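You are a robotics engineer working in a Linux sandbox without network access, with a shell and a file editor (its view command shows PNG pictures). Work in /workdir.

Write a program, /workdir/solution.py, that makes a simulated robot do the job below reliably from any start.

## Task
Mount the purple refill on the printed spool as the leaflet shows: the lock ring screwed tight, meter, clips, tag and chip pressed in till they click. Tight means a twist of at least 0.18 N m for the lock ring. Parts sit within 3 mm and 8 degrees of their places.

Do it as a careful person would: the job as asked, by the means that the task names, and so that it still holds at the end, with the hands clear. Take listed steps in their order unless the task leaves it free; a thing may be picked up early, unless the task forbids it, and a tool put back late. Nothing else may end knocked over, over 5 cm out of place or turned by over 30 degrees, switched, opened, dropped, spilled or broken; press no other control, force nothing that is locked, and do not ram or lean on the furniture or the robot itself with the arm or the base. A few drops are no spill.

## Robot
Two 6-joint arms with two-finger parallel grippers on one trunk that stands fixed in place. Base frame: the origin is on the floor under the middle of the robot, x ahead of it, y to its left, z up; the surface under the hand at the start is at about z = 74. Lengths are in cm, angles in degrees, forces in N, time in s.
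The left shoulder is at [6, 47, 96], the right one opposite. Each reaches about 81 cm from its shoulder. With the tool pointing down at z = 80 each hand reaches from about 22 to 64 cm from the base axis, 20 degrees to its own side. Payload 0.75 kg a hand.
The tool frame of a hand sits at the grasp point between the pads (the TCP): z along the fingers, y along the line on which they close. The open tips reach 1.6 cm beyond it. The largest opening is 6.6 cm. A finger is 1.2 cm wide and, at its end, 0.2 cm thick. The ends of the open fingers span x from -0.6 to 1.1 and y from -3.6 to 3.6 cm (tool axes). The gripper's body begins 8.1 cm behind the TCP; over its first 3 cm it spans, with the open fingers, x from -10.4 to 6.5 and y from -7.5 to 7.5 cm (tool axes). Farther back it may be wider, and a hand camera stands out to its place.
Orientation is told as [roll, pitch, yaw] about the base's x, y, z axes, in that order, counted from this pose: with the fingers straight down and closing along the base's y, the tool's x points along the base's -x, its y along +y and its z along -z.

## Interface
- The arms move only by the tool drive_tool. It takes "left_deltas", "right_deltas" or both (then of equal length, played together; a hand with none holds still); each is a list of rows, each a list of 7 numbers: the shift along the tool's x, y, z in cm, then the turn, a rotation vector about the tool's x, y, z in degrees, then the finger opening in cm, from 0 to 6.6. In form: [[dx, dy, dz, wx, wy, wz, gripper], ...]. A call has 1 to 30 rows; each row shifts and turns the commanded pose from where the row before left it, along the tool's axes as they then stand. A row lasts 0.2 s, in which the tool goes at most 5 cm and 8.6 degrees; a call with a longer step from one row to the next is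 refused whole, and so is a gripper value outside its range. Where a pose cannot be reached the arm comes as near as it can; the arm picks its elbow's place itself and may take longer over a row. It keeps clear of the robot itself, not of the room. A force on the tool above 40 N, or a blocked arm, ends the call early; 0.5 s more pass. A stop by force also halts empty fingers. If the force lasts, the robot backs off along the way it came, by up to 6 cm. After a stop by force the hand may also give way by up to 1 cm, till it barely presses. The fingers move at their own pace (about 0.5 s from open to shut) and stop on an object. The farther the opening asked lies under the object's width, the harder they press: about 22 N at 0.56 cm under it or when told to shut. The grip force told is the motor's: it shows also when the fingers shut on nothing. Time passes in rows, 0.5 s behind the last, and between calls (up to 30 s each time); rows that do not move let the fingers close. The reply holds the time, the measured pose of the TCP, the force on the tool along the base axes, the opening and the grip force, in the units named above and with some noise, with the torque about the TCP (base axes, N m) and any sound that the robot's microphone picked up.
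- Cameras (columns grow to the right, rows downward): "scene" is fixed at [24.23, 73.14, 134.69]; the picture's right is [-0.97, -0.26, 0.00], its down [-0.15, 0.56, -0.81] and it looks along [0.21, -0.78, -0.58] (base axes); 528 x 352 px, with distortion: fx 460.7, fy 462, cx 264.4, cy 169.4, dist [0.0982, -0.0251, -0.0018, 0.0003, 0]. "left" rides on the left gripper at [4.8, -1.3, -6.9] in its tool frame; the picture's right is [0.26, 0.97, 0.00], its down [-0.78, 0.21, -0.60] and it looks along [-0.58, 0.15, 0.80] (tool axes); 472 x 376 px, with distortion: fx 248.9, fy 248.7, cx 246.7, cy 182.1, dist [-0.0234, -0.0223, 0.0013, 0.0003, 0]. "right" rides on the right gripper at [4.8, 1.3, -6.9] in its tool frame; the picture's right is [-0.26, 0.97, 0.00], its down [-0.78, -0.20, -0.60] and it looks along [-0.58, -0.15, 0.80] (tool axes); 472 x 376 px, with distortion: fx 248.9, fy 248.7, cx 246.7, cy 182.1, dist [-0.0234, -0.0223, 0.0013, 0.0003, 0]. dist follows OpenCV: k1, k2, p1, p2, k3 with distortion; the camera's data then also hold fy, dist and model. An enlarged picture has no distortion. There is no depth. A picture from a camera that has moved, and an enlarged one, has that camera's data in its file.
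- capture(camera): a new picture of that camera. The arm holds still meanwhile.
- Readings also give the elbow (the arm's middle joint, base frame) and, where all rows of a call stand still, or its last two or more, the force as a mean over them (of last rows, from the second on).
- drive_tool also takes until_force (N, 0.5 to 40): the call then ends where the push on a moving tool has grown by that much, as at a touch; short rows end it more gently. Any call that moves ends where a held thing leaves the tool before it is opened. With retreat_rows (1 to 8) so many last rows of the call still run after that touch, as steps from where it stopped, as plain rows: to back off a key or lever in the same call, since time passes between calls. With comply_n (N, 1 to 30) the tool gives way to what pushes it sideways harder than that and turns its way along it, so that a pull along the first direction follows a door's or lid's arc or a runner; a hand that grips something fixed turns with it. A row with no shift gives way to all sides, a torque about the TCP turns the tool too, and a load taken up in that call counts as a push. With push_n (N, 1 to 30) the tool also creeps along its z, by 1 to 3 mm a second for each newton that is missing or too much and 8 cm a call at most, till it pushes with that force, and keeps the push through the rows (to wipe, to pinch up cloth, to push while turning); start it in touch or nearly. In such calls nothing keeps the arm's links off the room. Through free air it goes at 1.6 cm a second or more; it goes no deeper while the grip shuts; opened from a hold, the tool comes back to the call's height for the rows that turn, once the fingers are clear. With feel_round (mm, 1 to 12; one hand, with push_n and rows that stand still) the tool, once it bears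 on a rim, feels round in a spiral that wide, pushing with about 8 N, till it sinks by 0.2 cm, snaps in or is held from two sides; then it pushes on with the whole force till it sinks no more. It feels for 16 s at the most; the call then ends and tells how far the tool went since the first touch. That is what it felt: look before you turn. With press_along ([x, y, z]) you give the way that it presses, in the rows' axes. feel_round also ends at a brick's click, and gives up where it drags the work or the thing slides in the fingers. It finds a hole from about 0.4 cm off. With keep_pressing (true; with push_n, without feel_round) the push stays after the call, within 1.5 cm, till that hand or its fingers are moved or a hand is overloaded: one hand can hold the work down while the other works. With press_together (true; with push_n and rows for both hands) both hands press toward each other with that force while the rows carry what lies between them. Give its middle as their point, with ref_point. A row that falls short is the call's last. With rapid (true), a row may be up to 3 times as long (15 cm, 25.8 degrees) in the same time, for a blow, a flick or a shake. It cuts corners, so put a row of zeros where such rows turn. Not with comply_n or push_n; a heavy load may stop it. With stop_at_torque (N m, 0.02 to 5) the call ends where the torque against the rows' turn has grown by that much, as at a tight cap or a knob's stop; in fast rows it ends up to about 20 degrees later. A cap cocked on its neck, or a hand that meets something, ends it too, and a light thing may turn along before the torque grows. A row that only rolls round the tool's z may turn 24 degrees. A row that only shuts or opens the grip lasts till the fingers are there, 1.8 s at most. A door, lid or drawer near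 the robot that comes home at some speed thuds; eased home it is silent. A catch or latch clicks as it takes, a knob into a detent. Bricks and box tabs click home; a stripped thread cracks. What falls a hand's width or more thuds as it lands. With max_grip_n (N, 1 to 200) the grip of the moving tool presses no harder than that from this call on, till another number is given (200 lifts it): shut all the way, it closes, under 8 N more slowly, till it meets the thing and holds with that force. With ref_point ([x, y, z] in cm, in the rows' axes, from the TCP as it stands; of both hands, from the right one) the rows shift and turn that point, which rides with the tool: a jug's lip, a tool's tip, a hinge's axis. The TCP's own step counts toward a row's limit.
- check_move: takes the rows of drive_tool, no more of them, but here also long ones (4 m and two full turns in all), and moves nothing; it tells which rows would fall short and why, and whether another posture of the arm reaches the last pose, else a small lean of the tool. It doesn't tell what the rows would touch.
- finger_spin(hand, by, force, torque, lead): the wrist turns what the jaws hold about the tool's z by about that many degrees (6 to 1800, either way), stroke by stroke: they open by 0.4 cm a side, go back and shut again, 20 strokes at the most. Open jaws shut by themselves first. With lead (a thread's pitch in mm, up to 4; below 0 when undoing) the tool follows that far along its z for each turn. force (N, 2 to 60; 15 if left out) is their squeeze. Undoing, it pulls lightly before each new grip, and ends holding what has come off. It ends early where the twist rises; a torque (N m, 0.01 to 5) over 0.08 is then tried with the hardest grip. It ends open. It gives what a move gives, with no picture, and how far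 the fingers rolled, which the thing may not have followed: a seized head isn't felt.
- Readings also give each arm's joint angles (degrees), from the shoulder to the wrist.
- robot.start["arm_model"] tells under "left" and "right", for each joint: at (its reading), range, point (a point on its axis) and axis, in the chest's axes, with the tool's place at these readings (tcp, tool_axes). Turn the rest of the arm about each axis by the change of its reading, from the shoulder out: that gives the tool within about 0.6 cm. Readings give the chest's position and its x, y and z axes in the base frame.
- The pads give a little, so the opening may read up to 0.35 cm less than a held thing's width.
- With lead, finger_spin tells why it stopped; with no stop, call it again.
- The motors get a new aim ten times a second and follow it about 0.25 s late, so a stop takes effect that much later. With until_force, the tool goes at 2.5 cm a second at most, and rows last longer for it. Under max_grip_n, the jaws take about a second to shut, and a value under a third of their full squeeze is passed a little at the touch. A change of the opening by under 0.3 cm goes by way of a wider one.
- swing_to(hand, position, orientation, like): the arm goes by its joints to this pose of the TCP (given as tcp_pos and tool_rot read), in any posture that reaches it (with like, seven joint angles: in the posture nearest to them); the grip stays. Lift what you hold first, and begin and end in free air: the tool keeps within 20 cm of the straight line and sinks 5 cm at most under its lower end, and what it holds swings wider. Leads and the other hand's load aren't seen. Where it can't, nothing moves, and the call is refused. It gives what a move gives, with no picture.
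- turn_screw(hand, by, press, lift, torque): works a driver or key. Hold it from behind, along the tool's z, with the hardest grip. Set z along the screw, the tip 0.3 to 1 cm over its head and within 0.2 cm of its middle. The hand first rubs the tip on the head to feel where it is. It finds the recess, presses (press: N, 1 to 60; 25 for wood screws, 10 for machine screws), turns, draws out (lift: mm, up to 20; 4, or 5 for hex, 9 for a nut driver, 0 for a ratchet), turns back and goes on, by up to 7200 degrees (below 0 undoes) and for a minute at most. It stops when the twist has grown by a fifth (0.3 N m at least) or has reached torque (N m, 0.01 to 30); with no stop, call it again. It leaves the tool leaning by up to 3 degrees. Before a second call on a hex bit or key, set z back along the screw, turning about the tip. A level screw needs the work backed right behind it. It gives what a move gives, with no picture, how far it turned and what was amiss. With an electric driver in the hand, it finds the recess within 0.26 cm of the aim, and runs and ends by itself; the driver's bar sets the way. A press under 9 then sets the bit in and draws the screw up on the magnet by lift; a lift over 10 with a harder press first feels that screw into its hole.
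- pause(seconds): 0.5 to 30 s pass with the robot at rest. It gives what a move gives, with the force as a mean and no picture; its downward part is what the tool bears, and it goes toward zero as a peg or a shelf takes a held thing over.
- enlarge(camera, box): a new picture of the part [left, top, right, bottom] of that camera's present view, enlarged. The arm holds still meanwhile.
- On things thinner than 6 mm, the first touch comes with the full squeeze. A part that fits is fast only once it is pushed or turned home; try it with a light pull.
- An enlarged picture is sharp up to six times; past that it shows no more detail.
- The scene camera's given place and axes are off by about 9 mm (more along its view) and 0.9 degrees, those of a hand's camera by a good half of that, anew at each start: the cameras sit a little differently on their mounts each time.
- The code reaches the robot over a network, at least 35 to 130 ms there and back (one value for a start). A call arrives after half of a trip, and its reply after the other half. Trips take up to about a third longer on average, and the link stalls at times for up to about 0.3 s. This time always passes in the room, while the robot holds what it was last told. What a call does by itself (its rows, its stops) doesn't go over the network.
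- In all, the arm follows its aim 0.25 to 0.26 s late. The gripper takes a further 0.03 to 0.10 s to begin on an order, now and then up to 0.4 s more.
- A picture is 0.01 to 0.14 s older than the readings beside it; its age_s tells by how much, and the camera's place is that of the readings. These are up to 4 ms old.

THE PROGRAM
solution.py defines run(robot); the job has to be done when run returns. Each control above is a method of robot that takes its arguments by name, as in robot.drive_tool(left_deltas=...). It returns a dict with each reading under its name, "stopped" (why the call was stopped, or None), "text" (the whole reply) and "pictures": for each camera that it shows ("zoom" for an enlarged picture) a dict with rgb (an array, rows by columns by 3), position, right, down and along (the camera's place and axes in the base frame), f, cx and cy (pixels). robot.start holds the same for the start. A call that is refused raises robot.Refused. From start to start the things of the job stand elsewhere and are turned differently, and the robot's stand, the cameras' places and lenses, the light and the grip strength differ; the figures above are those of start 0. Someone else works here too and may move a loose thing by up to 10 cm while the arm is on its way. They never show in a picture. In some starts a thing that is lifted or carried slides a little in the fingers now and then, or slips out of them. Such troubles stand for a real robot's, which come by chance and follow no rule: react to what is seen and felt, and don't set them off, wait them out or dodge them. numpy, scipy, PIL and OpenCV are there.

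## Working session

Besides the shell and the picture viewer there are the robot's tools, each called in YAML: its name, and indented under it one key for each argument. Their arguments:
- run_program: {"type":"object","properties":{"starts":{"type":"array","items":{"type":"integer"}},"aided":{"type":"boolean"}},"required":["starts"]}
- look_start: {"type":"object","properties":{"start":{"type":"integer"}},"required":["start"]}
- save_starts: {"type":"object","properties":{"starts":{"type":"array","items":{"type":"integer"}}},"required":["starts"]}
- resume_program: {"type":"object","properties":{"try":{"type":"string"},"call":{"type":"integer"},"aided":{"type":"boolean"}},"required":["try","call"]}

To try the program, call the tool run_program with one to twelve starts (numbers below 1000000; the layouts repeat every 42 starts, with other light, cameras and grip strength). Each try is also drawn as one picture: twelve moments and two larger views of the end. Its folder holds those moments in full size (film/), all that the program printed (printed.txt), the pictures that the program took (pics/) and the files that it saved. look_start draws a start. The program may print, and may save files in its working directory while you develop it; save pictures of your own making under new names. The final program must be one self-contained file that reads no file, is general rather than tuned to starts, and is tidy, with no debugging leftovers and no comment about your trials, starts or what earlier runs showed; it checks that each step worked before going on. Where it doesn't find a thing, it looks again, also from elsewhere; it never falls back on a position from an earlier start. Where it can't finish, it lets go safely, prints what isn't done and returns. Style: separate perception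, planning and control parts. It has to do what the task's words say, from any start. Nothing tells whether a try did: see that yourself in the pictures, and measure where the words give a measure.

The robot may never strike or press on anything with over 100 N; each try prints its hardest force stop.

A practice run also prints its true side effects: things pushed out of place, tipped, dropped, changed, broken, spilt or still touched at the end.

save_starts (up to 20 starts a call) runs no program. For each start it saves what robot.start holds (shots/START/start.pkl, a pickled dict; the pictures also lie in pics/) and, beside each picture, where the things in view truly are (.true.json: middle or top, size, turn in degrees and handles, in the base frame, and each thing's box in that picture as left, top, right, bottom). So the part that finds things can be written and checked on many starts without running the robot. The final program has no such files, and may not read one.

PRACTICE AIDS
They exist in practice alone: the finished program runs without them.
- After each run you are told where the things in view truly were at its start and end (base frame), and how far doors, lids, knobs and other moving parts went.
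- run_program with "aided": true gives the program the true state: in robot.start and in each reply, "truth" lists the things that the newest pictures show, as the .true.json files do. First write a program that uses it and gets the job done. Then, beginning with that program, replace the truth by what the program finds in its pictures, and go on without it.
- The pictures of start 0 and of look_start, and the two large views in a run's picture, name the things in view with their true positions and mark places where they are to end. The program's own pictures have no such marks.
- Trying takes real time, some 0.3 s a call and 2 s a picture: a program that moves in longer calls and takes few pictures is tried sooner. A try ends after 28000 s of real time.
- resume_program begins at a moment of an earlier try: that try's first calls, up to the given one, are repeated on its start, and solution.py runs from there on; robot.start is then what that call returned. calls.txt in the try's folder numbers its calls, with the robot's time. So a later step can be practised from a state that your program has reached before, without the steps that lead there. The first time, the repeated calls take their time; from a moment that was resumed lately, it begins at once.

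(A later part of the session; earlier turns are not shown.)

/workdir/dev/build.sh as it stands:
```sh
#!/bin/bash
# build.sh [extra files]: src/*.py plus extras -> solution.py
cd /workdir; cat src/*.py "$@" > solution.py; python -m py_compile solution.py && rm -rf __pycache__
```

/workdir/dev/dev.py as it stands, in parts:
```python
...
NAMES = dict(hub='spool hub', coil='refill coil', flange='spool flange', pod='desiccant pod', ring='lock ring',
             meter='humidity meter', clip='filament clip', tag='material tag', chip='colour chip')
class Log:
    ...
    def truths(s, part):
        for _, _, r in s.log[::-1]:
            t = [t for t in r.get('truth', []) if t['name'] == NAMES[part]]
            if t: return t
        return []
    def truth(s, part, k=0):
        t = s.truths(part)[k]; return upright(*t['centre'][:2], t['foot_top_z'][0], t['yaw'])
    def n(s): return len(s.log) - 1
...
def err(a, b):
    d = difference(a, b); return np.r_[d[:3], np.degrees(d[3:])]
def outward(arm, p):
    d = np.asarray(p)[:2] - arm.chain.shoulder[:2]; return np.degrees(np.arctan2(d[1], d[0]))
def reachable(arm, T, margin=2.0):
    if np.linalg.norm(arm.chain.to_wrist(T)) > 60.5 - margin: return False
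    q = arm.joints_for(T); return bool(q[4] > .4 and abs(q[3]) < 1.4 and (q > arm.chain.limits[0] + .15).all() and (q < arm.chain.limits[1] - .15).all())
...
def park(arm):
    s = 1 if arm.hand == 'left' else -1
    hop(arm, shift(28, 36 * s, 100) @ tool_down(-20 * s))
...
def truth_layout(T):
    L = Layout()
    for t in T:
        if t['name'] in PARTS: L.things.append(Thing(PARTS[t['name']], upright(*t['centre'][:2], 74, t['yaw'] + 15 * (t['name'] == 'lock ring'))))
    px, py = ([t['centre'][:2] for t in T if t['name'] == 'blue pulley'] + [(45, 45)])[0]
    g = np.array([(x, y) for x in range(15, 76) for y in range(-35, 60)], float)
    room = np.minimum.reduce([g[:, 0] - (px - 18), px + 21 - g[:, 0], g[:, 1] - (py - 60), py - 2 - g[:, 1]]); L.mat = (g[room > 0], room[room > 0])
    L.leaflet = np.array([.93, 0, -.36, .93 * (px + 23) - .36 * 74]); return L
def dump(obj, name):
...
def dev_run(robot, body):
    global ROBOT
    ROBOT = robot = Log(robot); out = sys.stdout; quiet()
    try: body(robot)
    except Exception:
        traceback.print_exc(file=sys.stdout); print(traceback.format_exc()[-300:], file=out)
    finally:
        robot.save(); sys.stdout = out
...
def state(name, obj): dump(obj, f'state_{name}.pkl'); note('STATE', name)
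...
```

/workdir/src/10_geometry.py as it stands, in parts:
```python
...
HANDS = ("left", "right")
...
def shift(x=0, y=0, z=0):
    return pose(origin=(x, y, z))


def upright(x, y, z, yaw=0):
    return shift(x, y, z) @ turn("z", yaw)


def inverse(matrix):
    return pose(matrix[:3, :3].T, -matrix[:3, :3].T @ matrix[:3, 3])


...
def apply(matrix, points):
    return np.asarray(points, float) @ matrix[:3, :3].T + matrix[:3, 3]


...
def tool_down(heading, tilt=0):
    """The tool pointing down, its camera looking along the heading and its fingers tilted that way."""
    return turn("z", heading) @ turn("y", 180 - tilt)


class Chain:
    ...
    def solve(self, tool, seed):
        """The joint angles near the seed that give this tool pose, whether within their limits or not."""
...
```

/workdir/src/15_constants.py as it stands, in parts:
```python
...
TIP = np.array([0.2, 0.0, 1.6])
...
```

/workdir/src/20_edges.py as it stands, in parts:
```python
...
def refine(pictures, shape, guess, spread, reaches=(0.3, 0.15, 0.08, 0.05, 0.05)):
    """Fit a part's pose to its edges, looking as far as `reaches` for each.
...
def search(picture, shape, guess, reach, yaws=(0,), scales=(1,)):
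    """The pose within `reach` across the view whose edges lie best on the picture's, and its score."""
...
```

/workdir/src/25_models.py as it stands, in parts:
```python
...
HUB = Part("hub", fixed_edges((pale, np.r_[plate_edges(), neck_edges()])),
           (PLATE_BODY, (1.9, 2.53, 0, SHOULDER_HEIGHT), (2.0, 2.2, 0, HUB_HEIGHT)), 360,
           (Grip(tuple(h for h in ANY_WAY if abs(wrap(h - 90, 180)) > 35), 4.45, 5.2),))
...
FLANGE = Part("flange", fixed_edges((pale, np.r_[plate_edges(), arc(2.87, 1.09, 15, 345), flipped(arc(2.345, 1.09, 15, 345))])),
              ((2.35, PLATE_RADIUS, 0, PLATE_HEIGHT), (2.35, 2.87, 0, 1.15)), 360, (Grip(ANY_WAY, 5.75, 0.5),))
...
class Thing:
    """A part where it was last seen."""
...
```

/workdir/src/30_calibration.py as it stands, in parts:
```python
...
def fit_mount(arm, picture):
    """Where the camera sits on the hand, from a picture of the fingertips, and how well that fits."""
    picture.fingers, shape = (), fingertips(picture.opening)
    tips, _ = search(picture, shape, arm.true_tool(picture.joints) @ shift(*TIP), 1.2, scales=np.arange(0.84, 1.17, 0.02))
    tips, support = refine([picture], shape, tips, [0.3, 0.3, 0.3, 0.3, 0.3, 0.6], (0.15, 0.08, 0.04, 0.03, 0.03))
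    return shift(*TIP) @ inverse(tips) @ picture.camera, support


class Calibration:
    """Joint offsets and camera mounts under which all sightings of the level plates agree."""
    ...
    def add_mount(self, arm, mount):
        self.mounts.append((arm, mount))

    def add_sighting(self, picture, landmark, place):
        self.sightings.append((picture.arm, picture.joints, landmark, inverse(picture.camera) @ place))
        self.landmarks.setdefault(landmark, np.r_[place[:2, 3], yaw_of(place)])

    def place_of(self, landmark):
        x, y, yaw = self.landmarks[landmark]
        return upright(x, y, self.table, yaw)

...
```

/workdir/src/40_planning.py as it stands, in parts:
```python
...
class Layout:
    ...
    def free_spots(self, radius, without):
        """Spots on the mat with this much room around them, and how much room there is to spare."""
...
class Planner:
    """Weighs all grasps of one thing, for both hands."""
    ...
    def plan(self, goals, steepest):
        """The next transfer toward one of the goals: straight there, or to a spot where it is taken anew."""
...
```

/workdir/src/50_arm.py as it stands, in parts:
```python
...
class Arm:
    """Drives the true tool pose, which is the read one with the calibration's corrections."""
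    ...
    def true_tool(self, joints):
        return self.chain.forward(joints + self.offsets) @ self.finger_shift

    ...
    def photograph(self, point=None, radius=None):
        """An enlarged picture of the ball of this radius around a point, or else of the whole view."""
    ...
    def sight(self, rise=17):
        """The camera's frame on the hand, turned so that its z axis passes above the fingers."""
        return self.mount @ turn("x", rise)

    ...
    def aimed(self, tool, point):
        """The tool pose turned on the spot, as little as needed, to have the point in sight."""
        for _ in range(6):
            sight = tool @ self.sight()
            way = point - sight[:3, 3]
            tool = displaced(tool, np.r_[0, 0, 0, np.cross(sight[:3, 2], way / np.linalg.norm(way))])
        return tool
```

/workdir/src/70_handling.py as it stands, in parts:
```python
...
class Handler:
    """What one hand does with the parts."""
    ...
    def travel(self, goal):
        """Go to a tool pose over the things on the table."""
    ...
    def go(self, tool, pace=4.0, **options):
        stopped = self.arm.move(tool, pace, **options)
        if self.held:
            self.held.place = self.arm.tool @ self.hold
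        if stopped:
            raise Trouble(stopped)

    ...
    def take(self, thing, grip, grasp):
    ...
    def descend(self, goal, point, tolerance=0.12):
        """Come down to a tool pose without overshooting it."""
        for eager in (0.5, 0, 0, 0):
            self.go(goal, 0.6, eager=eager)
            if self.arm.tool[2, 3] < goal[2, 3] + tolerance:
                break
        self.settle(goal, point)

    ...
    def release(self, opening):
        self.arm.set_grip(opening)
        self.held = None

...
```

View /workdir/pics/m.png

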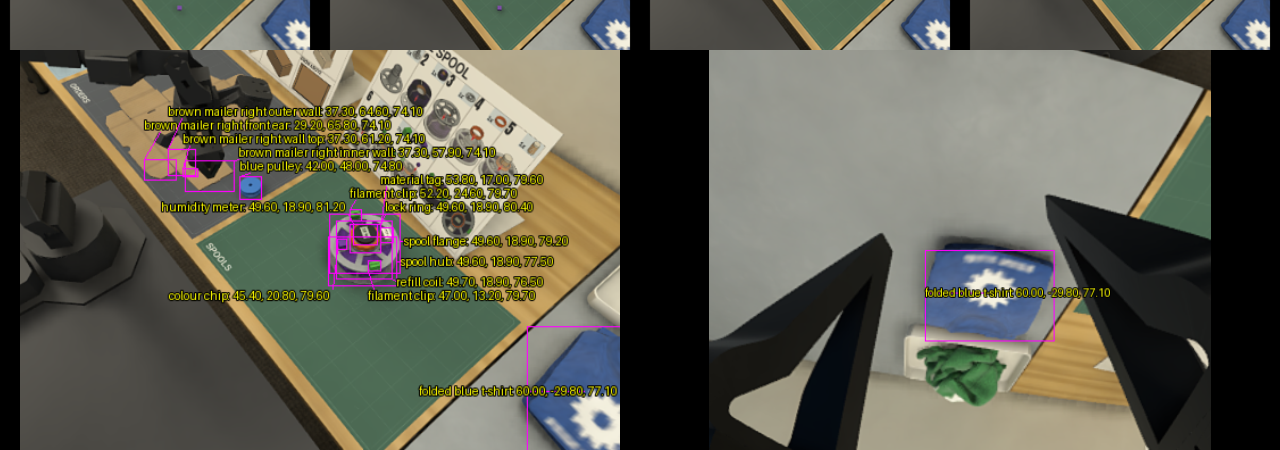

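```bash
cd /workdir
cat > dev/x11.py <<'E'
def body(robot):
        arms = [Arm(robot, h) for h in HANDS]
        L = truth_layout(robot.start['truth']); L.things = []
        H = {a: Handler(a, L) for a in arms}; cal = Calibration(arms); shots = []
        park(arms[0]); park(arms[1]); robot.capture(camera='scene')
        plates = [Thing(HUB, robot.truth('hub')), Thing(FLANGE, robot.truth('flange'))]
        for arm in arms:
            near = min(plates, key=lambda t: np.hypot(*(t.middle - arm.chain.shoulder)[:2])); c = near.place[:3, 3] + [0, 0, 1.5]; h0 = outward(arm, c)
            for k, (r, az, z, dh) in enumerate([(40, 0, 104, 0), (50, -12, 92, 50), (54, 0, 90, 100), (50, 12, 92, -50), (40, 16, 94, -30), (30, 0, 102, 0), (40, -16, 94, 30)]):
                pos = arm.chain.shoulder[:2] + r * np.array([np.cos(np.radians(h0 + az)), np.sin(np.radians(h0 + az))])
                T = arm.aimed(shift(*pos, z) @ tool_down(h0 + dh), c)
                if not reachable(arm, T) or T[0, 3] > 55 or T[0, 3] < 25: print('skip', k, T[:3, 3]); continue
                arm.grip = 3.0 if k % 2 else 6.6
                H[arm].travel(T)
                if k < 4:
                    p = arm.photograph(apply(arm.tool, TIP), arm.opening / 2 + 1); M, sup = fit_mount(arm, p)
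                    if sup > .8: cal.add_mount(arm, M); cal.solve() if k == 0 else 0
                    else: print('mount', sup)
                for t in plates:
                    reach = 5 if k == 0 else 3
                    v = apply(inverse(arm.tool @ arm.sight()), t.middle)
                    if abs(v[0] / v[2]) > .7 or abs(v[1] / v[2]) > .3: continue
                    p = arm.photograph(t.middle, 7 + reach); t0 = time.time()
                    G, sc = search(p, t.part, t.place, reach, range(-12, 13, 3), (.9, .94, .97, 1, 1.03, 1.06, 1.1))
                    X, sup = refine([p], t.part, G, [1, 1, 1, 5, 5, 5])
                    print(robot.n(), t.part.name, k, round(sc, 2), round(sup, 2), err(X, t.place), '%.1fs' % (time.time() - t0))
                    if sup > .6: cal.add_sighting(p, t.part.name, X)
                cal.solve()
                for t in plates:
                    if t.part.name in cal.landmarks: t.place = cal.place_of(t.part.name)
            arm.grip = 6.6
            for x, y, z, tilt in ((30, 36, 102, -10), (46, 36, 100, 0), (45, 13, 100, 0), (30, 10, 102, -10)) if arm.hand == 'left' else ((30, -14, 102, -10), (45, -15, 100, 0)):
                H[arm].travel(shift(x, y, z) @ tool_down(0, tilt)); arm.photograph(); shots.append(robot.n())
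            park(arm)
        for arm in arms: print(arm.hand, np.degrees(arm.corrections[:6]), arm.corrections[6:12], np.degrees(arm.corrections[12:]))
        print('resid', np.array([err(a.true_tool(q) @ a.mount @ X, cal.place_of(l)) for a, q, l, X in cal.sightings]).std(0).round(3).tolist(), cal.table)
        for k in cal.landmarks: print(k, err(cal.place_of(k), robot.truth(k)))
        pickle.dump([a.corrections for a in arms], open('cal.pkl', 'wb')); pickle.dump(shots, open('shots.pkl', 'wb'))
        hub = plates[0]; L.things = [t for t in truth_layout(sum([robot.truths(n) for n in NAMES], [])).things if t.part is not HUB] + [hub]
        state('cal', (arms, L, H))
        if abs(hub.place[0, 3] - 52) + abs(hub.place[1, 3] - 6) < 2:
            sp, room = L.free_spots(7.5, [hub]); d = np.hypot(*(sp - hub.place[:2, 3]).T); s = sp[np.argmin(np.hypot(*(sp - arms[0].chain.shoulder[:2]).T) + 99 * (d < 6))]; print(s)
            tr = Planner(L, arms, hub).plan([upright(*s, 74, y) for y in range(0, 360, 30)], 40); h = H[tr.arm]
            h.take(hub, tr.grip, tr.grasp); h.travel(shift(z=2) @ tr.goal @ inverse(h.hold)); h.descend(tr.goal @ inverse(h.hold), TIP); h.release(6); h.go(shift(z=5) @ h.arm.tool)
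def run(robot): dev_run(robot, body)
E
dev/build.sh dev/dev.py dev/x11.py
```

```text
(no output)
```

run_program:
  starts: [0,1,4,5,7,8,12,15]
  aided: true

```text
start 0: the program ran to its end; ended at 121 s after 102 calls; force stops 0; side effects: none; picture: runs/023_start0/film.png
truly, at the start (base frame, cm): spool hub middle [52.0, 6.0, 77.5], turned -90.0 degrees; refill coil middle [52.8, 22.8, 76.1], turned 47.0 degrees; spool flange middle [50.2, -13.6, 74.6], turned -157.0 degrees; desiccant pod middle [63.0, -0.3, 76.8], turned 153.0 degrees; lock ring middle [38.2, 6.9, 74.6], turned -112.0 degrees; humidity meter middle [36.6, 26.2, 74.8], turned -157.0 degrees; filament clip middle [32.0, -0.4, 74.6], turned 127.0 degrees; filament clip middle [34.5, -18.6, 74.6], turned -35.0 degrees; material tag middle [33.1, 14.5, 74.6], turned -82.0 degrees; colour chip middle [62.6, -6.4, 74.6], turned -146.0 degrees; blue pulley middle [47.0, 38.0, 74.8], turned 90.0 degrees
truly, at the end (base frame, cm): spool hub middle [46.2, 0.5, 77.5], turned -90.0 degrees; refill coil middle [52.8, 22.8, 76.1], turned 47.0 degrees; spool flange middle [50.2, -13.6, 74.6], turned -157.0 degrees; desiccant pod middle [63.0, -0.3, 76.8], turned 153.0 degrees; lock ring middle [38.2, 6.9, 74.6], turned -112.0 degrees; humidity meter middle [36.6, 26.2, 74.8], turned -157.0 degrees; filament clip middle [32.0, -0.4, 74.6], turned 127.0 degrees; filament clip middle [34.5, -18.6, 74.6], turned -35.0 degrees; material tag middle [33.1, 14.5, 74.6], turned -82.0 degrees; colour chip middle [62.6, -6.4, 74.6], turned -146.0 degrees; leaflet middle [80.8, 5.1, 87.3], turned -85.0 degrees; blue pulley middle [47.0, 38.0, 74.8], turned 90.0 degrees; folded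 blue t-shirt middle [65.0, -39.8, 77.1], turned -89.0 degrees
truly, parts that move: brown mailer right inner wall turns from 90 (shut) to 0 (open) degrees: -0 at the start, -0 to -0 on the way, -0 at the end; brown mailer right front ear turns from 90 (shut) to 0 (open) degrees: -0 at the start, -0 to -0 on the way, -0 at the end; brown mailer right wall top turns from 90 (shut) to 0 (open) degrees: -0 at the start, -0 to -0 on the way, -0 at the end; brown mailer right outer wall turns from 90 (shut) to 0 (open) degrees: -0 at the start, -0 to -0 on the way, -0 at the end; brown mailer front wall turns from 90 (shut) to 0 (open) degrees: 0 at the start, 0 to 0 on the way, 0 at the end; brown mailer right lid wing turns from 90 (shut) to 0 (open) degrees: 0 at the start, 0 to 0 on the way, 0 at the end; brown mailer right back ear turns from 90 (shut) to 0 (open) degrees: 0 at the start, 0 to 0 on the way, 0 at the end
^^^^^^^^^^^^^^^^^^^^^^^^^^^^^^^^^
  File "solution.py", line 931, in travel
    self.go(goal)
    ~~~~~~~^^^^^^
  File "solution.py", line 938, in go
    raise Trouble(stopped)
<run_path>.Trouble: stopped in row 2 (left hand): the held thing left the tool; the commanded pose is now the measured one

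start 1: the program ran to its end; ended at 98 s after 83 calls; force stops 0; side effects: none; picture: runs/023_start1/film.png
truly, at the start (base frame, cm): spool hub middle [48.0, 3.9, 77.5], turned 169.0 degrees; refill coil middle [51.9, 27.1, 76.1], turned 5.0 degrees; spool flange middle [45.9, -14.3, 74.6], turned -175.0 degrees; desiccant pod middle [33.5, 39.6, 76.8], turned 63.0 degrees; lock ring middle [31.7, -3.0, 74.6], turned -109.0 degrees; humidity meter middle [30.0, 20.0, 74.8], turned 44.0 degrees; filament clip middle [36.5, 5.0, 74.6], turned 29.0 degrees; filament clip middle [26.9, 7.9, 74.6], turned 156.0 degrees; material tag middle [33.1, -11.7, 74.6], turned 16.0 degrees; colour chip middle [39.8, 16.5, 74.6], turned 37.0 degrees; blue pulley middle [42.0, 38.0, 74.8], turned 90.0 degrees; leaflet middle [73.6, 3.3, 87.3], turned -82.0 degrees
truly, at the end (base frame, cm): spool hub middle [48.0, 3.9, 77.5], turned 169.0 degrees; refill coil middle [51.9, 27.1, 76.1], turned 5.0 degrees; spool flange middle [45.9, -14.3, 74.6], turned -175.0 degrees; desiccant pod middle [33.5, 39.6, 76.8], turned 63.0 degrees; lock ring middle [31.7, -3.0, 74.6], turned -109.0 degrees; humidity meter middle [30.0, 20.0, 74.8], turned 44.0 degrees; filament clip middle [36.5, 5.0, 74.6], turned 29.0 degrees; filament clip middle [26.9, 7.9, 74.6], turned 156.0 degrees; material tag middle [33.1, -11.7, 74.6], turned 16.0 degrees; colour chip middle [39.8, 16.5, 74.6], turned 37.0 degrees; blue pulley middle [42.0, 38.0, 74.8], turned 90.0 degrees; brown mailer right inner wall middle [37.3, 47.9, 74.1], turned to -0.0 degrees (shut 90.0, open 0.0); brown mailer right wall top middle [37.3, 51.2, 74.1], turned to -0.0 degrees (shut 90.0, open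 0.0); brown mailer right front ear middle [29.2, 55.8, 74.1], turned to -0.0 degrees (shut 90.0, open 0.0); brown mailer right outer wall middle [37.3, 54.6, 74.1], turned to -0.0 degrees (shut 90.0, open 0.0); brown mailer right back ear middle [45.4, 55.8, 74.1], turned to 0.0 degrees (shut 90.0, open 0.0)
truly, parts that move: brown mailer right inner wall turns from 90 (shut) to 0 (open) degrees: -0 at the start, -0 to -0 on the way, -0 at the end; brown mailer right wall top turns from 90 (shut) to 0 (open) degrees: -0 at the start, -0 to -0 on the way, -0 at the end; brown mailer right front ear turns from 90 (shut) to 0 (open) degrees: -0 at the start, -0 to -0 on the way, -0 at the end; brown mailer right outer wall turns from 90 (shut) to 0 (open) degrees: -0 at the start, -0 to -0 on the way, -0 at the end; brown mailer right back ear turns from 90 (shut) to 0 (open) degrees: 0 at the start, 0 to 0 on the way, 0 at the end; brown mailer right lid wing turns from 90 (shut) to 0 (open) degrees: 0 at the start, 0 to 0 on the way, 0 at the end

start 4: the program ran to its end; ended at 103 s after 87 calls; force stops 0; side effects: none; picture: runs/023_start4/film.png
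truly, at the start (base frame, cm): spool hub middle [52.5, 16.9, 77.5], turned -90.0 degrees; refill coil middle [51.1, 33.9, 76.1], turned -160.0 degrees; spool flange middle [57.6, -0.8, 74.6], turned -107.0 degrees; desiccant pod middle [38.3, 33.5, 76.8], turned -91.0 degrees; lock ring middle [33.2, 6.5, 74.6], turned -92.0 degrees; humidity meter middle [63.5, 33.2, 74.8], turned 172.0 degrees; filament clip middle [40.7, 3.3, 74.6], turned -19.0 degrees; filament clip middle [45.7, -8.3, 74.6], turned -63.0 degrees; material tag middle [42.2, 14.6, 74.6], turned -136.0 degrees; colour chip middle [42.2, 22.8, 74.6], turned 136.0 degrees; blue pulley middle [47.0, 48.0, 74.8], turned 90.0 degrees; brown mailer right inner wall middle [42.3, 57.9, 74.1], turned to -0.0 degrees (shut 90.0, open 0.0); brown mailer right wall top middle [42.3, 61.2, 74.1], turned to -0.0 degrees (shut 90.0, open 0.0); folded blue t-shirt middle [65.0, -29.8, 77.1], turned -89.0 degrees
truly, at the end (base frame, cm): spool hub middle [52.5, 16.9, 77.5], turned -90.0 degrees; refill coil middle [51.1, 33.9, 76.1], turned -160.0 degrees; spool flange middle [57.6, -0.8, 74.6], turned -107.0 degrees; desiccant pod middle [38.3, 33.5, 76.8], turned -91.0 degrees; lock ring middle [33.2, 6.5, 74.6], turned -92.0 degrees; humidity meter middle [63.5, 33.2, 74.8], turned 172.0 degrees; filament clip middle [40.7, 3.3, 74.6], turned -19.0 degrees; filament clip middle [45.7, -8.3, 74.6], turned -63.0 degrees; material tag middle [42.2, 14.6, 74.6], turned -136.0 degrees; colour chip middle [42.2, 22.8, 74.6], turned 136.0 degrees; blue pulley middle [47.0, 48.0, 74.8], turned 90.0 degrees; brown mailer right inner wall middle [42.3, 57.9, 74.1], turned to -0.0 degrees (shut 90.0, open 0.0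); brown mailer right wall top middle [42.3, 61.2, 74.1], turned to -0.0 degrees (shut 90.0, open 0.0); brown mailer right front ear middle [34.2, 65.8, 74.1], turned to -0.0 degrees (shut 90.0, open 0.0); brown mailer right outer wall middle [42.3, 64.6, 74.1], turned to -0.0 degrees (shut 90.0, open 0.0); folded blue t-shirt middle [65.0, -29.8, 77.1], turned -89.0 degrees
truly, parts that move: brown mailer right inner wall turns from 90 (shut) to 0 (open) degrees: -0 at the start, -0 to -0 on the way, -0 at the end; brown mailer right wall top turns from 90 (shut) to 0 (open) degrees: -0 at the start, -0 to -0 on the way, -0 at the end; brown mailer right front ear turns from 90 (shut) to 0 (open) degrees: -0 at the start, -0 to -0 on the way, -0 at the end; brown mailer right outer wall turns from 90 (shut) to 0 (open) degrees: -0 at the start, -0 to -0 on the way, -0 at the end; brown mailer right back ear turns from 90 (shut) to 0 (open) degrees: 0 at the start, 0 to 0 on the way, 0 at the end

start 5: the program ran to its end; ended at 105 s after 86 calls; force stops 0; side effects: none; picture: runs/023_start5/film.png
truly, at the start (base frame, cm): spool hub middle [50.8, 7.5, 77.5], turned 57.0 degrees; refill coil middle [52.6, 26.2, 76.1], turned -100.0 degrees; spool flange middle [47.7, -14.3, 74.6], turned 33.0 degrees; desiccant pod middle [28.0, -14.2, 76.8], turned 107.0 degrees; lock ring middle [32.9, -2.3, 74.6], turned -91.0 degrees; humidity meter middle [34.7, 29.3, 74.8], turned -51.0 degrees; filament clip middle [25.9, -9.1, 74.6], turned 3.0 degrees; filament clip middle [31.1, 19.2, 74.6], turned 51.0 degrees; material tag middle [32.3, -8.5, 74.6], turned 32.0 degrees; colour chip middle [30.1, 15.4, 74.6], turned -81.0 degrees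; blue pulley middle [42.0, 38.0, 74.8], turned 90.0 degrees; brown mailer right inner wall middle [37.3, 47.9, 74.1], turned to -0.0 degrees (shut 90.0, open 0.0); folded blue t-shirt middle [60.0, -39.8, 77.1], turned -89.0 degrees; folded blue t-shirt middle [60.8, -39.3, 75.0], turned -91.0 degrees; brown mailer right wall top middle [37.3, 51.2, 74.1], turned to -0.0 degrees (shut 90.0, open 0.0); leaflet middle [76.4, 4.2, 87.3], turned -80.0 degrees
truly, at the end (base frame, cm): spool hub middle [50.8, 7.5, 77.5], turned 57.0 degrees; refill coil middle [52.6, 26.2, 76.1], turned -100.0 degrees; spool flange middle [47.7, -14.3, 74.6], turned 33.0 degrees; desiccant pod middle [28.0, -14.2, 76.8], turned 107.0 degrees; lock ring middle [32.9, -2.3, 74.6], turned -91.0 degrees; humidity meter middle [34.7, 29.3, 74.8], turned -51.0 degrees; filament clip middle [25.9, -9.1, 74.6], turned 3.0 degrees; filament clip middle [31.1, 19.2, 74.6], turned 51.0 degrees; material tag middle [32.3, -8.5, 74.6], turned 32.0 degrees; colour chip middle [30.1, 15.4, 74.6], turned -81.0 degrees; blue pulley middle [42.0, 38.0, 74.8], turned 90.0 degrees; brown mailer right inner wall middle [37.3, 47.9, 74.1], turned to -0.0 degrees (shut 90.0, open 0.0); brown mailer right wall top middle [37.3, 51.2, 74.1], turned to -0.0 degrees (shut 90.0, open 0.0); brown mailer right front ear middle [29.2, 55.8, 74.1], turned to -0.0 degrees (shut 90.0, open 0.0); brown mailer right outer wall middle [37.3, 54.6, 74.1], turned to -0.0 degrees (shut 90.0, open 0.0); brown mailer right back ear middle [45.4, 55.8, 74.1], turned to 0.0 degrees (shut 90.0, open 0.0)
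truly, parts that move: brown mailer right inner wall turns from 90 (shut) to 0 (open) degrees: -0 at the start, -0 to -0 on the way, -0 at the end; brown mailer right wall top turns from 90 (shut) to 0 (open) degrees: -0 at the start, -0 to -0 on the way, -0 at the end; brown mailer right front ear turns from 90 (shut) to 0 (open) degrees: -0 at the start, -0 to -0 on the way, -0 at the end; brown mailer right outer wall turns from 90 (shut) to 0 (open) degrees: -0 at the start, -0 to -0 on the way, -0 at the end; brown mailer right back ear turns from 90 (shut) to 0 (open) degrees: 0 at the start, 0 to 0 on the way, 0 at the end; brown mailer right lid wing turns from 90 (shut) to 0 (open) degrees: 0 at the start, 0 to 0 on the way, 0 at the end

start 7: the program ran to its end; ended at 92 s after 79 calls; force stops 0; side effects: none; picture: runs/023_start7/film.png
truly, at the start (base frame, cm): spool hub middle [55.3, 0.1, 77.5], turned -81.0 degrees; refill coil middle [56.9, 19.0, 76.1], turned 120.0 degrees; spool flange middle [58.9, -19.2, 74.6], turned -127.0 degrees; desiccant pod middle [44.3, 17.9, 76.8], turned -2.0 degrees; lock ring middle [39.7, -1.7, 74.6], turned -96.0 degrees; humidity meter middle [37.3, 17.0, 74.8], turned 130.0 degrees; filament clip middle [42.9, -23.3, 74.6], turned -80.0 degrees; filament clip middle [40.8, 10.1, 74.6], turned 47.0 degrees; material tag middle [46.4, -19.4, 74.6], turned 81.0 degrees; colour chip middle [39.0, -14.7, 74.6], turned 52.0 degrees; folded blue t-shirt middle [70.0, -44.8, 77.1], turned -89.0 degrees; blue pulley middle [52.0, 33.0, 74.8], turned 90.0 degrees; folded blue t-shirt middle [70.8, -44.3, 75.0], turned -91.0 degrees; brown mailer right inner wall middle [47.3, 42.9, 74.1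], turned to -0.0 degrees (shut 90.0, open 0.0)
truly, at the end (base frame, cm): spool hub middle [55.3, 0.1, 77.5], turned -81.0 degrees; refill coil middle [56.9, 19.0, 76.1], turned 120.0 degrees; spool flange middle [58.9, -19.2, 74.6], turned -127.0 degrees; desiccant pod middle [44.3, 17.9, 76.8], turned -2.0 degrees; lock ring middle [39.7, -1.7, 74.6], turned -96.0 degrees; humidity meter middle [37.3, 17.0, 74.8], turned 130.0 degrees; filament clip middle [42.9, -23.3, 74.6], turned -80.0 degrees; filament clip middle [40.8, 10.1, 74.6], turned 47.0 degrees; material tag middle [46.4, -19.4, 74.6], turned 81.0 degrees; colour chip middle [39.0, -14.7, 74.6], turned 52.0 degrees; brown mailer right front ear middle [39.2, 50.8, 74.1], turned to -0.0 degrees (shut 90.0, open 0.0); brown mailer right inner wall middle [47.3, 42.9, 74.1], turned to -0.0 degrees (shut 90.0, open 0.0); brown mailer right wall top middle [47.3, 46.2, 74.1], turned to -0.0 degrees (shut 90.0, open 0.0); brown mailer right outer wall middle [47.3, 49.6, 74.1], turned to -0.0 degrees (shut 90.0, open 0.0); blue pulley middle [52.0, 33.0, 74.8], turned 90.0 degrees; brown mailer front wall middle [39.1, 61.5, 74.1], turned to 0.0 degrees (shut 90.0, open 0.0)
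truly, parts that move: brown mailer right inner wall turns from 90 (shut) to 0 (open) degrees: -0 at the start, -0 to -0 on the way, -0 at the end; brown mailer right front ear turns from 90 (shut) to 0 (open) degrees: -0 at the start, -0 to -0 on the way, -0 at the end; brown mailer right wall top turns from 90 (shut) to 0 (open) degrees: -0 at the start, -0 to -0 on the way, -0 at the end; brown mailer right outer wall turns from 90 (shut) to 0 (open) degrees: -0 at the start, -0 to -0 on the way, -0 at the end; brown mailer front wall turns from 90 (shut) to 0 (open) degrees: 0 at the start, 0 to 0 on the way, 0 at the end; brown mailer right back ear turns from 90 (shut) to 0 (open) degrees: 0 at the start, 0 to 0 on the way, 0 at the end

start 8: the program ran to its end; ended at 93 s after 76 calls; force stops 0; side effects: none; picture: runs/023_start8/film.png
truly, at the start (base frame, cm): spool hub middle [48.7, -3.1, 77.5], turned 90.0 degrees; refill coil middle [57.2, 17.1, 76.1], turned -82.0 degrees; spool flange middle [57.9, -19.8, 74.6], turned 97.0 degrees; desiccant pod middle [42.4, 24.6, 76.8], turned -114.0 degrees; lock ring middle [34.4, -12.0, 74.6], turned -91.0 degrees; humidity meter middle [40.9, 14.4, 74.8], turned -47.0 degrees; filament clip middle [33.9, -5.9, 74.6], turned -61.0 degrees; filament clip middle [34.9, 16.7, 74.6], turned 61.0 degrees; material tag middle [33.8, -1.1, 74.6], turned 18.0 degrees; colour chip middle [45.1, -15.9, 74.6], turned 48.0 degrees; blue pulley middle [47.0, 33.0, 74.8], turned 90.0 degrees; folded blue t-shirt middle [65.0, -44.8, 77.1], turned -89.0 degrees; folded blue t-shirt middle [65.8, -44.3, 75.0], turned -91.0 degrees; brown mailer right inner wall middle [42.3, 42.9, 74.1],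 turned to -0.0 degrees (shut 90.0, open 0.0)
truly, at the end (base frame, cm): spool hub middle [48.7, -3.1, 77.5], turned 90.0 degrees; refill coil middle [57.2, 17.1, 76.1], turned -82.0 degrees; spool flange middle [57.9, -19.8, 74.6], turned 97.0 degrees; desiccant pod middle [42.4, 24.6, 76.8], turned -114.0 degrees; lock ring middle [34.4, -12.0, 74.6], turned -91.0 degrees; humidity meter middle [40.9, 14.4, 74.8], turned -47.0 degrees; filament clip middle [33.9, -5.9, 74.6], turned -61.0 degrees; filament clip middle [34.9, 16.7, 74.6], turned 61.0 degrees; material tag middle [33.8, -1.1, 74.6], turned 18.0 degrees; colour chip middle [45.1, -15.9, 74.6], turned 48.0 degrees; brown mailer right inner wall middle [42.3, 42.9, 74.1], turned to -0.0 degrees (shut 90.0, open 0.0); brown mailer right front ear middle [34.2, 50.8, 74.1], turned to -0.0 degrees (shut 90.0, open 0.0); brown mailer right wall top middle [42.3, 46.2, 74.1], turned to -0.0 degrees (shut 90.0, open 0.0); blue pulley middle [47.0, 33.0, 74.8], turned 90.0 degrees; brown mailer right outer wall middle [42.3, 49.6, 74.1], turned to -0.0 degrees (shut 90.0, open 0.0); brown mailer front wall middle [34.1, 61.5, 74.1], turned to 0.0 degrees (shut 90.0, open 0.0)
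truly, parts that move: brown mailer right inner wall turns from 90 (shut) to 0 (open) degrees: -0 at the start, -0 to -0 on the way, -0 at the end; brown mailer right front ear turns from 90 (shut) to 0 (open) degrees: -0 at the start, -0 to -0 on the way, -0 at the end; brown mailer right wall top turns from 90 (shut) to 0 (open) degrees: -0 at the start, -0 to -0 on the way, -0 at the end; brown mailer right outer wall turns from 90 (shut) to 0 (open) degrees: -0 at the start, -0 to -0 on the way, -0 at the end; brown mailer front wall turns from 90 (shut) to 0 (open) degrees: 0 at the start, 0 to 0 on the way, 0 at the end; brown mailer right back ear turns from 90 (shut) to 0 (open) degrees: 0 at the start, 0 to 0 on the way, 0 at the end

start 12: the program ran to its end; ended at 105 s after 90 calls; force stops 0; side effects: none; picture: runs/023_start12/film.png
truly, at the start (base frame, cm): spool hub middle [51.7, 5.7, 77.5], turned -4.0 degrees; refill coil middle [48.8, 21.9, 76.1], turned -96.0 degrees; spool flange middle [35.7, -25.1, 74.6], turned 85.0 degrees; desiccant pod middle [30.0, 4.2, 76.8], turned -7.0 degrees; lock ring middle [38.5, 1.1, 74.6], turned -119.0 degrees; humidity meter middle [37.6, 19.9, 74.8], turned -42.0 degrees; filament clip middle [53.6, -22.6, 74.6], turned 106.0 degrees; filament clip middle [28.2, 28.7, 74.6], turned -4.0 degrees; material tag middle [38.0, 8.9, 74.6], turned -63.0 degrees; colour chip middle [33.7, -14.2, 74.6], turned 50.0 degrees; blue pulley middle [42.0, 33.0, 74.8], turned 90.0 degrees; brown mailer right inner wall middle [37.3, 42.9, 74.1], turned to -0.0 degrees (shut 90.0, open 0.0); folded blue t-shirt middle [60.0, -44.8, 77.1], turned -89.0 degrees; folded blue t-shirt middle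 [60.8, -44.3, 75.0], turned -91.0 degrees; brown mailer right wall top middle [37.3, 46.2, 74.1], turned to -0.0 degrees (shut 90.0, open 0.0)
truly, at the end (base frame, cm): spool hub middle [49.0, 0.0, 77.5], turned 0.0 degrees; refill coil middle [48.8, 21.9, 76.1], turned -96.0 degrees; spool flange middle [35.7, -25.1, 74.6], turned 85.0 degrees; desiccant pod middle [30.0, 4.2, 76.8], turned -7.0 degrees; lock ring middle [38.5, 1.1, 74.6], turned -119.0 degrees; humidity meter middle [37.6, 19.9, 74.8], turned -42.0 degrees; filament clip middle [53.6, -22.6, 74.6], turned 106.0 degrees; filament clip middle [28.2, 28.7, 74.6], turned -4.0 degrees; material tag middle [38.0, 8.9, 74.6], turned -63.0 degrees; colour chip middle [33.7, -14.2, 74.6], turned 50.0 degrees; leaflet middle [76.9, -2.9, 87.3], turned -99.0 degrees; blue pulley middle [42.0, 33.0, 74.8], turned 90.0 degrees; folded blue t-shirt middle [60.0, -44.8, 77.1], turned -89.0 degrees; folded blue t-shirt middle [60.8, -44.3, 75.0], turned -91.0 degrees
truly, parts that move: brown mailer right inner wall turns from 90 (shut) to 0 (open) degrees: -0 at the start, -0 to -0 on the way, -0 at the end; brown mailer right wall top turns from 90 (shut) to 0 (open) degrees: -0 at the start, -0 to -0 on the way, -0 at the end; brown mailer right front ear turns from 90 (shut) to 0 (open) degrees: -0 at the start, -0 to -0 on the way, -0 at the end; brown mailer right outer wall turns from 90 (shut) to 0 (open) degrees: -0 at the start, -0 to -0 on the way, -0 at the end; brown mailer right back ear turns from 90 (shut) to 0 (open) degrees: 0 at the start, 0 to 0 on the way, 0 at the end; brown mailer right lid wing turns from 90 (shut) to 0 (open) degrees: 0 at the start, 0 to 0 on the way, 0 at the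 end

start 15: the program ran to its end; ended at 100 s after 82 calls; force stops 0; side effects: none; picture: runs/023_start15/film.png
truly, at the start (base frame, cm): spool hub middle [48.4, 17.5, 77.5], turned -97.0 degrees; refill coil middle [41.7, 33.5, 76.1], turned -97.0 degrees; spool flange middle [45.4, -1.3, 74.6], turned -19.0 degrees; desiccant pod middle [29.3, 24.3, 76.8], turned -101.0 degrees; lock ring middle [31.3, 12.8, 74.6], turned -70.0 degrees; humidity meter middle [30.9, 48.8, 74.8], turned -135.0 degrees; filament clip middle [34.9, 21.2, 74.6], turned -37.0 degrees; filament clip middle [30.6, -3.8, 74.6], turned 92.0 degrees; material tag middle [27.9, 0.7, 74.6], turned -135.0 degrees; colour chip middle [32.9, 1.6, 74.6], turned -132.0 degrees; blue pulley middle [42.0, 48.0, 74.8], turned 90.0 degrees; leaflet middle [75.5, 25.5, 87.3], turned -97.0 degrees; brown mailer right inner wall middle [37.3, 57.9, 74.1], turned to -0.0 degrees (shut 90.0, open 0.0); brown mailer right wall top middle [37.3, 61.2, 74.1], turned to -0.0 degrees (shut 90.0, open 0.0)
truly, at the end (base frame, cm): spool hub middle [48.4, 17.5, 77.5], turned -97.0 degrees; refill coil middle [41.7, 33.5, 76.1], turned -97.0 degrees; spool flange middle [45.4, -1.3, 74.6], turned -19.0 degrees; desiccant pod middle [29.3, 24.3, 76.8], turned -101.0 degrees; lock ring middle [31.3, 12.8, 74.6], turned -70.0 degrees; humidity meter middle [30.9, 48.8, 74.8], turned -135.0 degrees; filament clip middle [34.9, 21.2, 74.6], turned -37.0 degrees; filament clip middle [30.6, -3.8, 74.6], turned 92.0 degrees; material tag middle [27.9, 0.7, 74.6], turned -135.0 degrees; colour chip middle [32.9, 1.6, 74.6], turned -132.0 degrees; blue pulley middle [42.0,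 48.0, 74.8], turned 90.0 degrees; brown mailer right inner wall middle [37.3, 57.9, 74.1], turned to -0.0 degrees (shut 90.0, open 0.0); brown mailer right wall top middle [37.3, 61.2, 74.1], turned to -0.0 degrees (shut 90.0, open 0.0); brown mailer right front ear middle [29.2, 65.8, 74.1], turned to -0.0 degrees (shut 90.0, open 0.0); brown mailer right outer wall middle [37.3, 64.6, 74.1], turned to -0.0 degrees (shut 90.0, open 0.0); folded blue t-shirt middle [60.0, -29.8, 77.1], turned -89.0 degrees
truly, parts that move: brown mailer right inner wall turns from 90 (shut) to 0 (open) degrees: -0 at the start, -0 to -0 on the way, -0 at the end; brown mailer right wall top turns from 90 (shut) to 0 (open) degrees: -0 at the start, -0 to -0 on the way, -0 at the end; brown mailer right front ear turns from 90 (shut) to 0 (open) degrees: -0 at the start, -0 to -0 on the way, -0 at the end; brown mailer right outer wall turns from 90 (shut) to 0 (open) degrees: -0 at the start, -0 to -0 on the way, -0 at the end; brown mailer right back ear turns from 90 (shut) to 0 (open) degrees: 0 at the start, 0 to 0 on the way, 0 at the end
```

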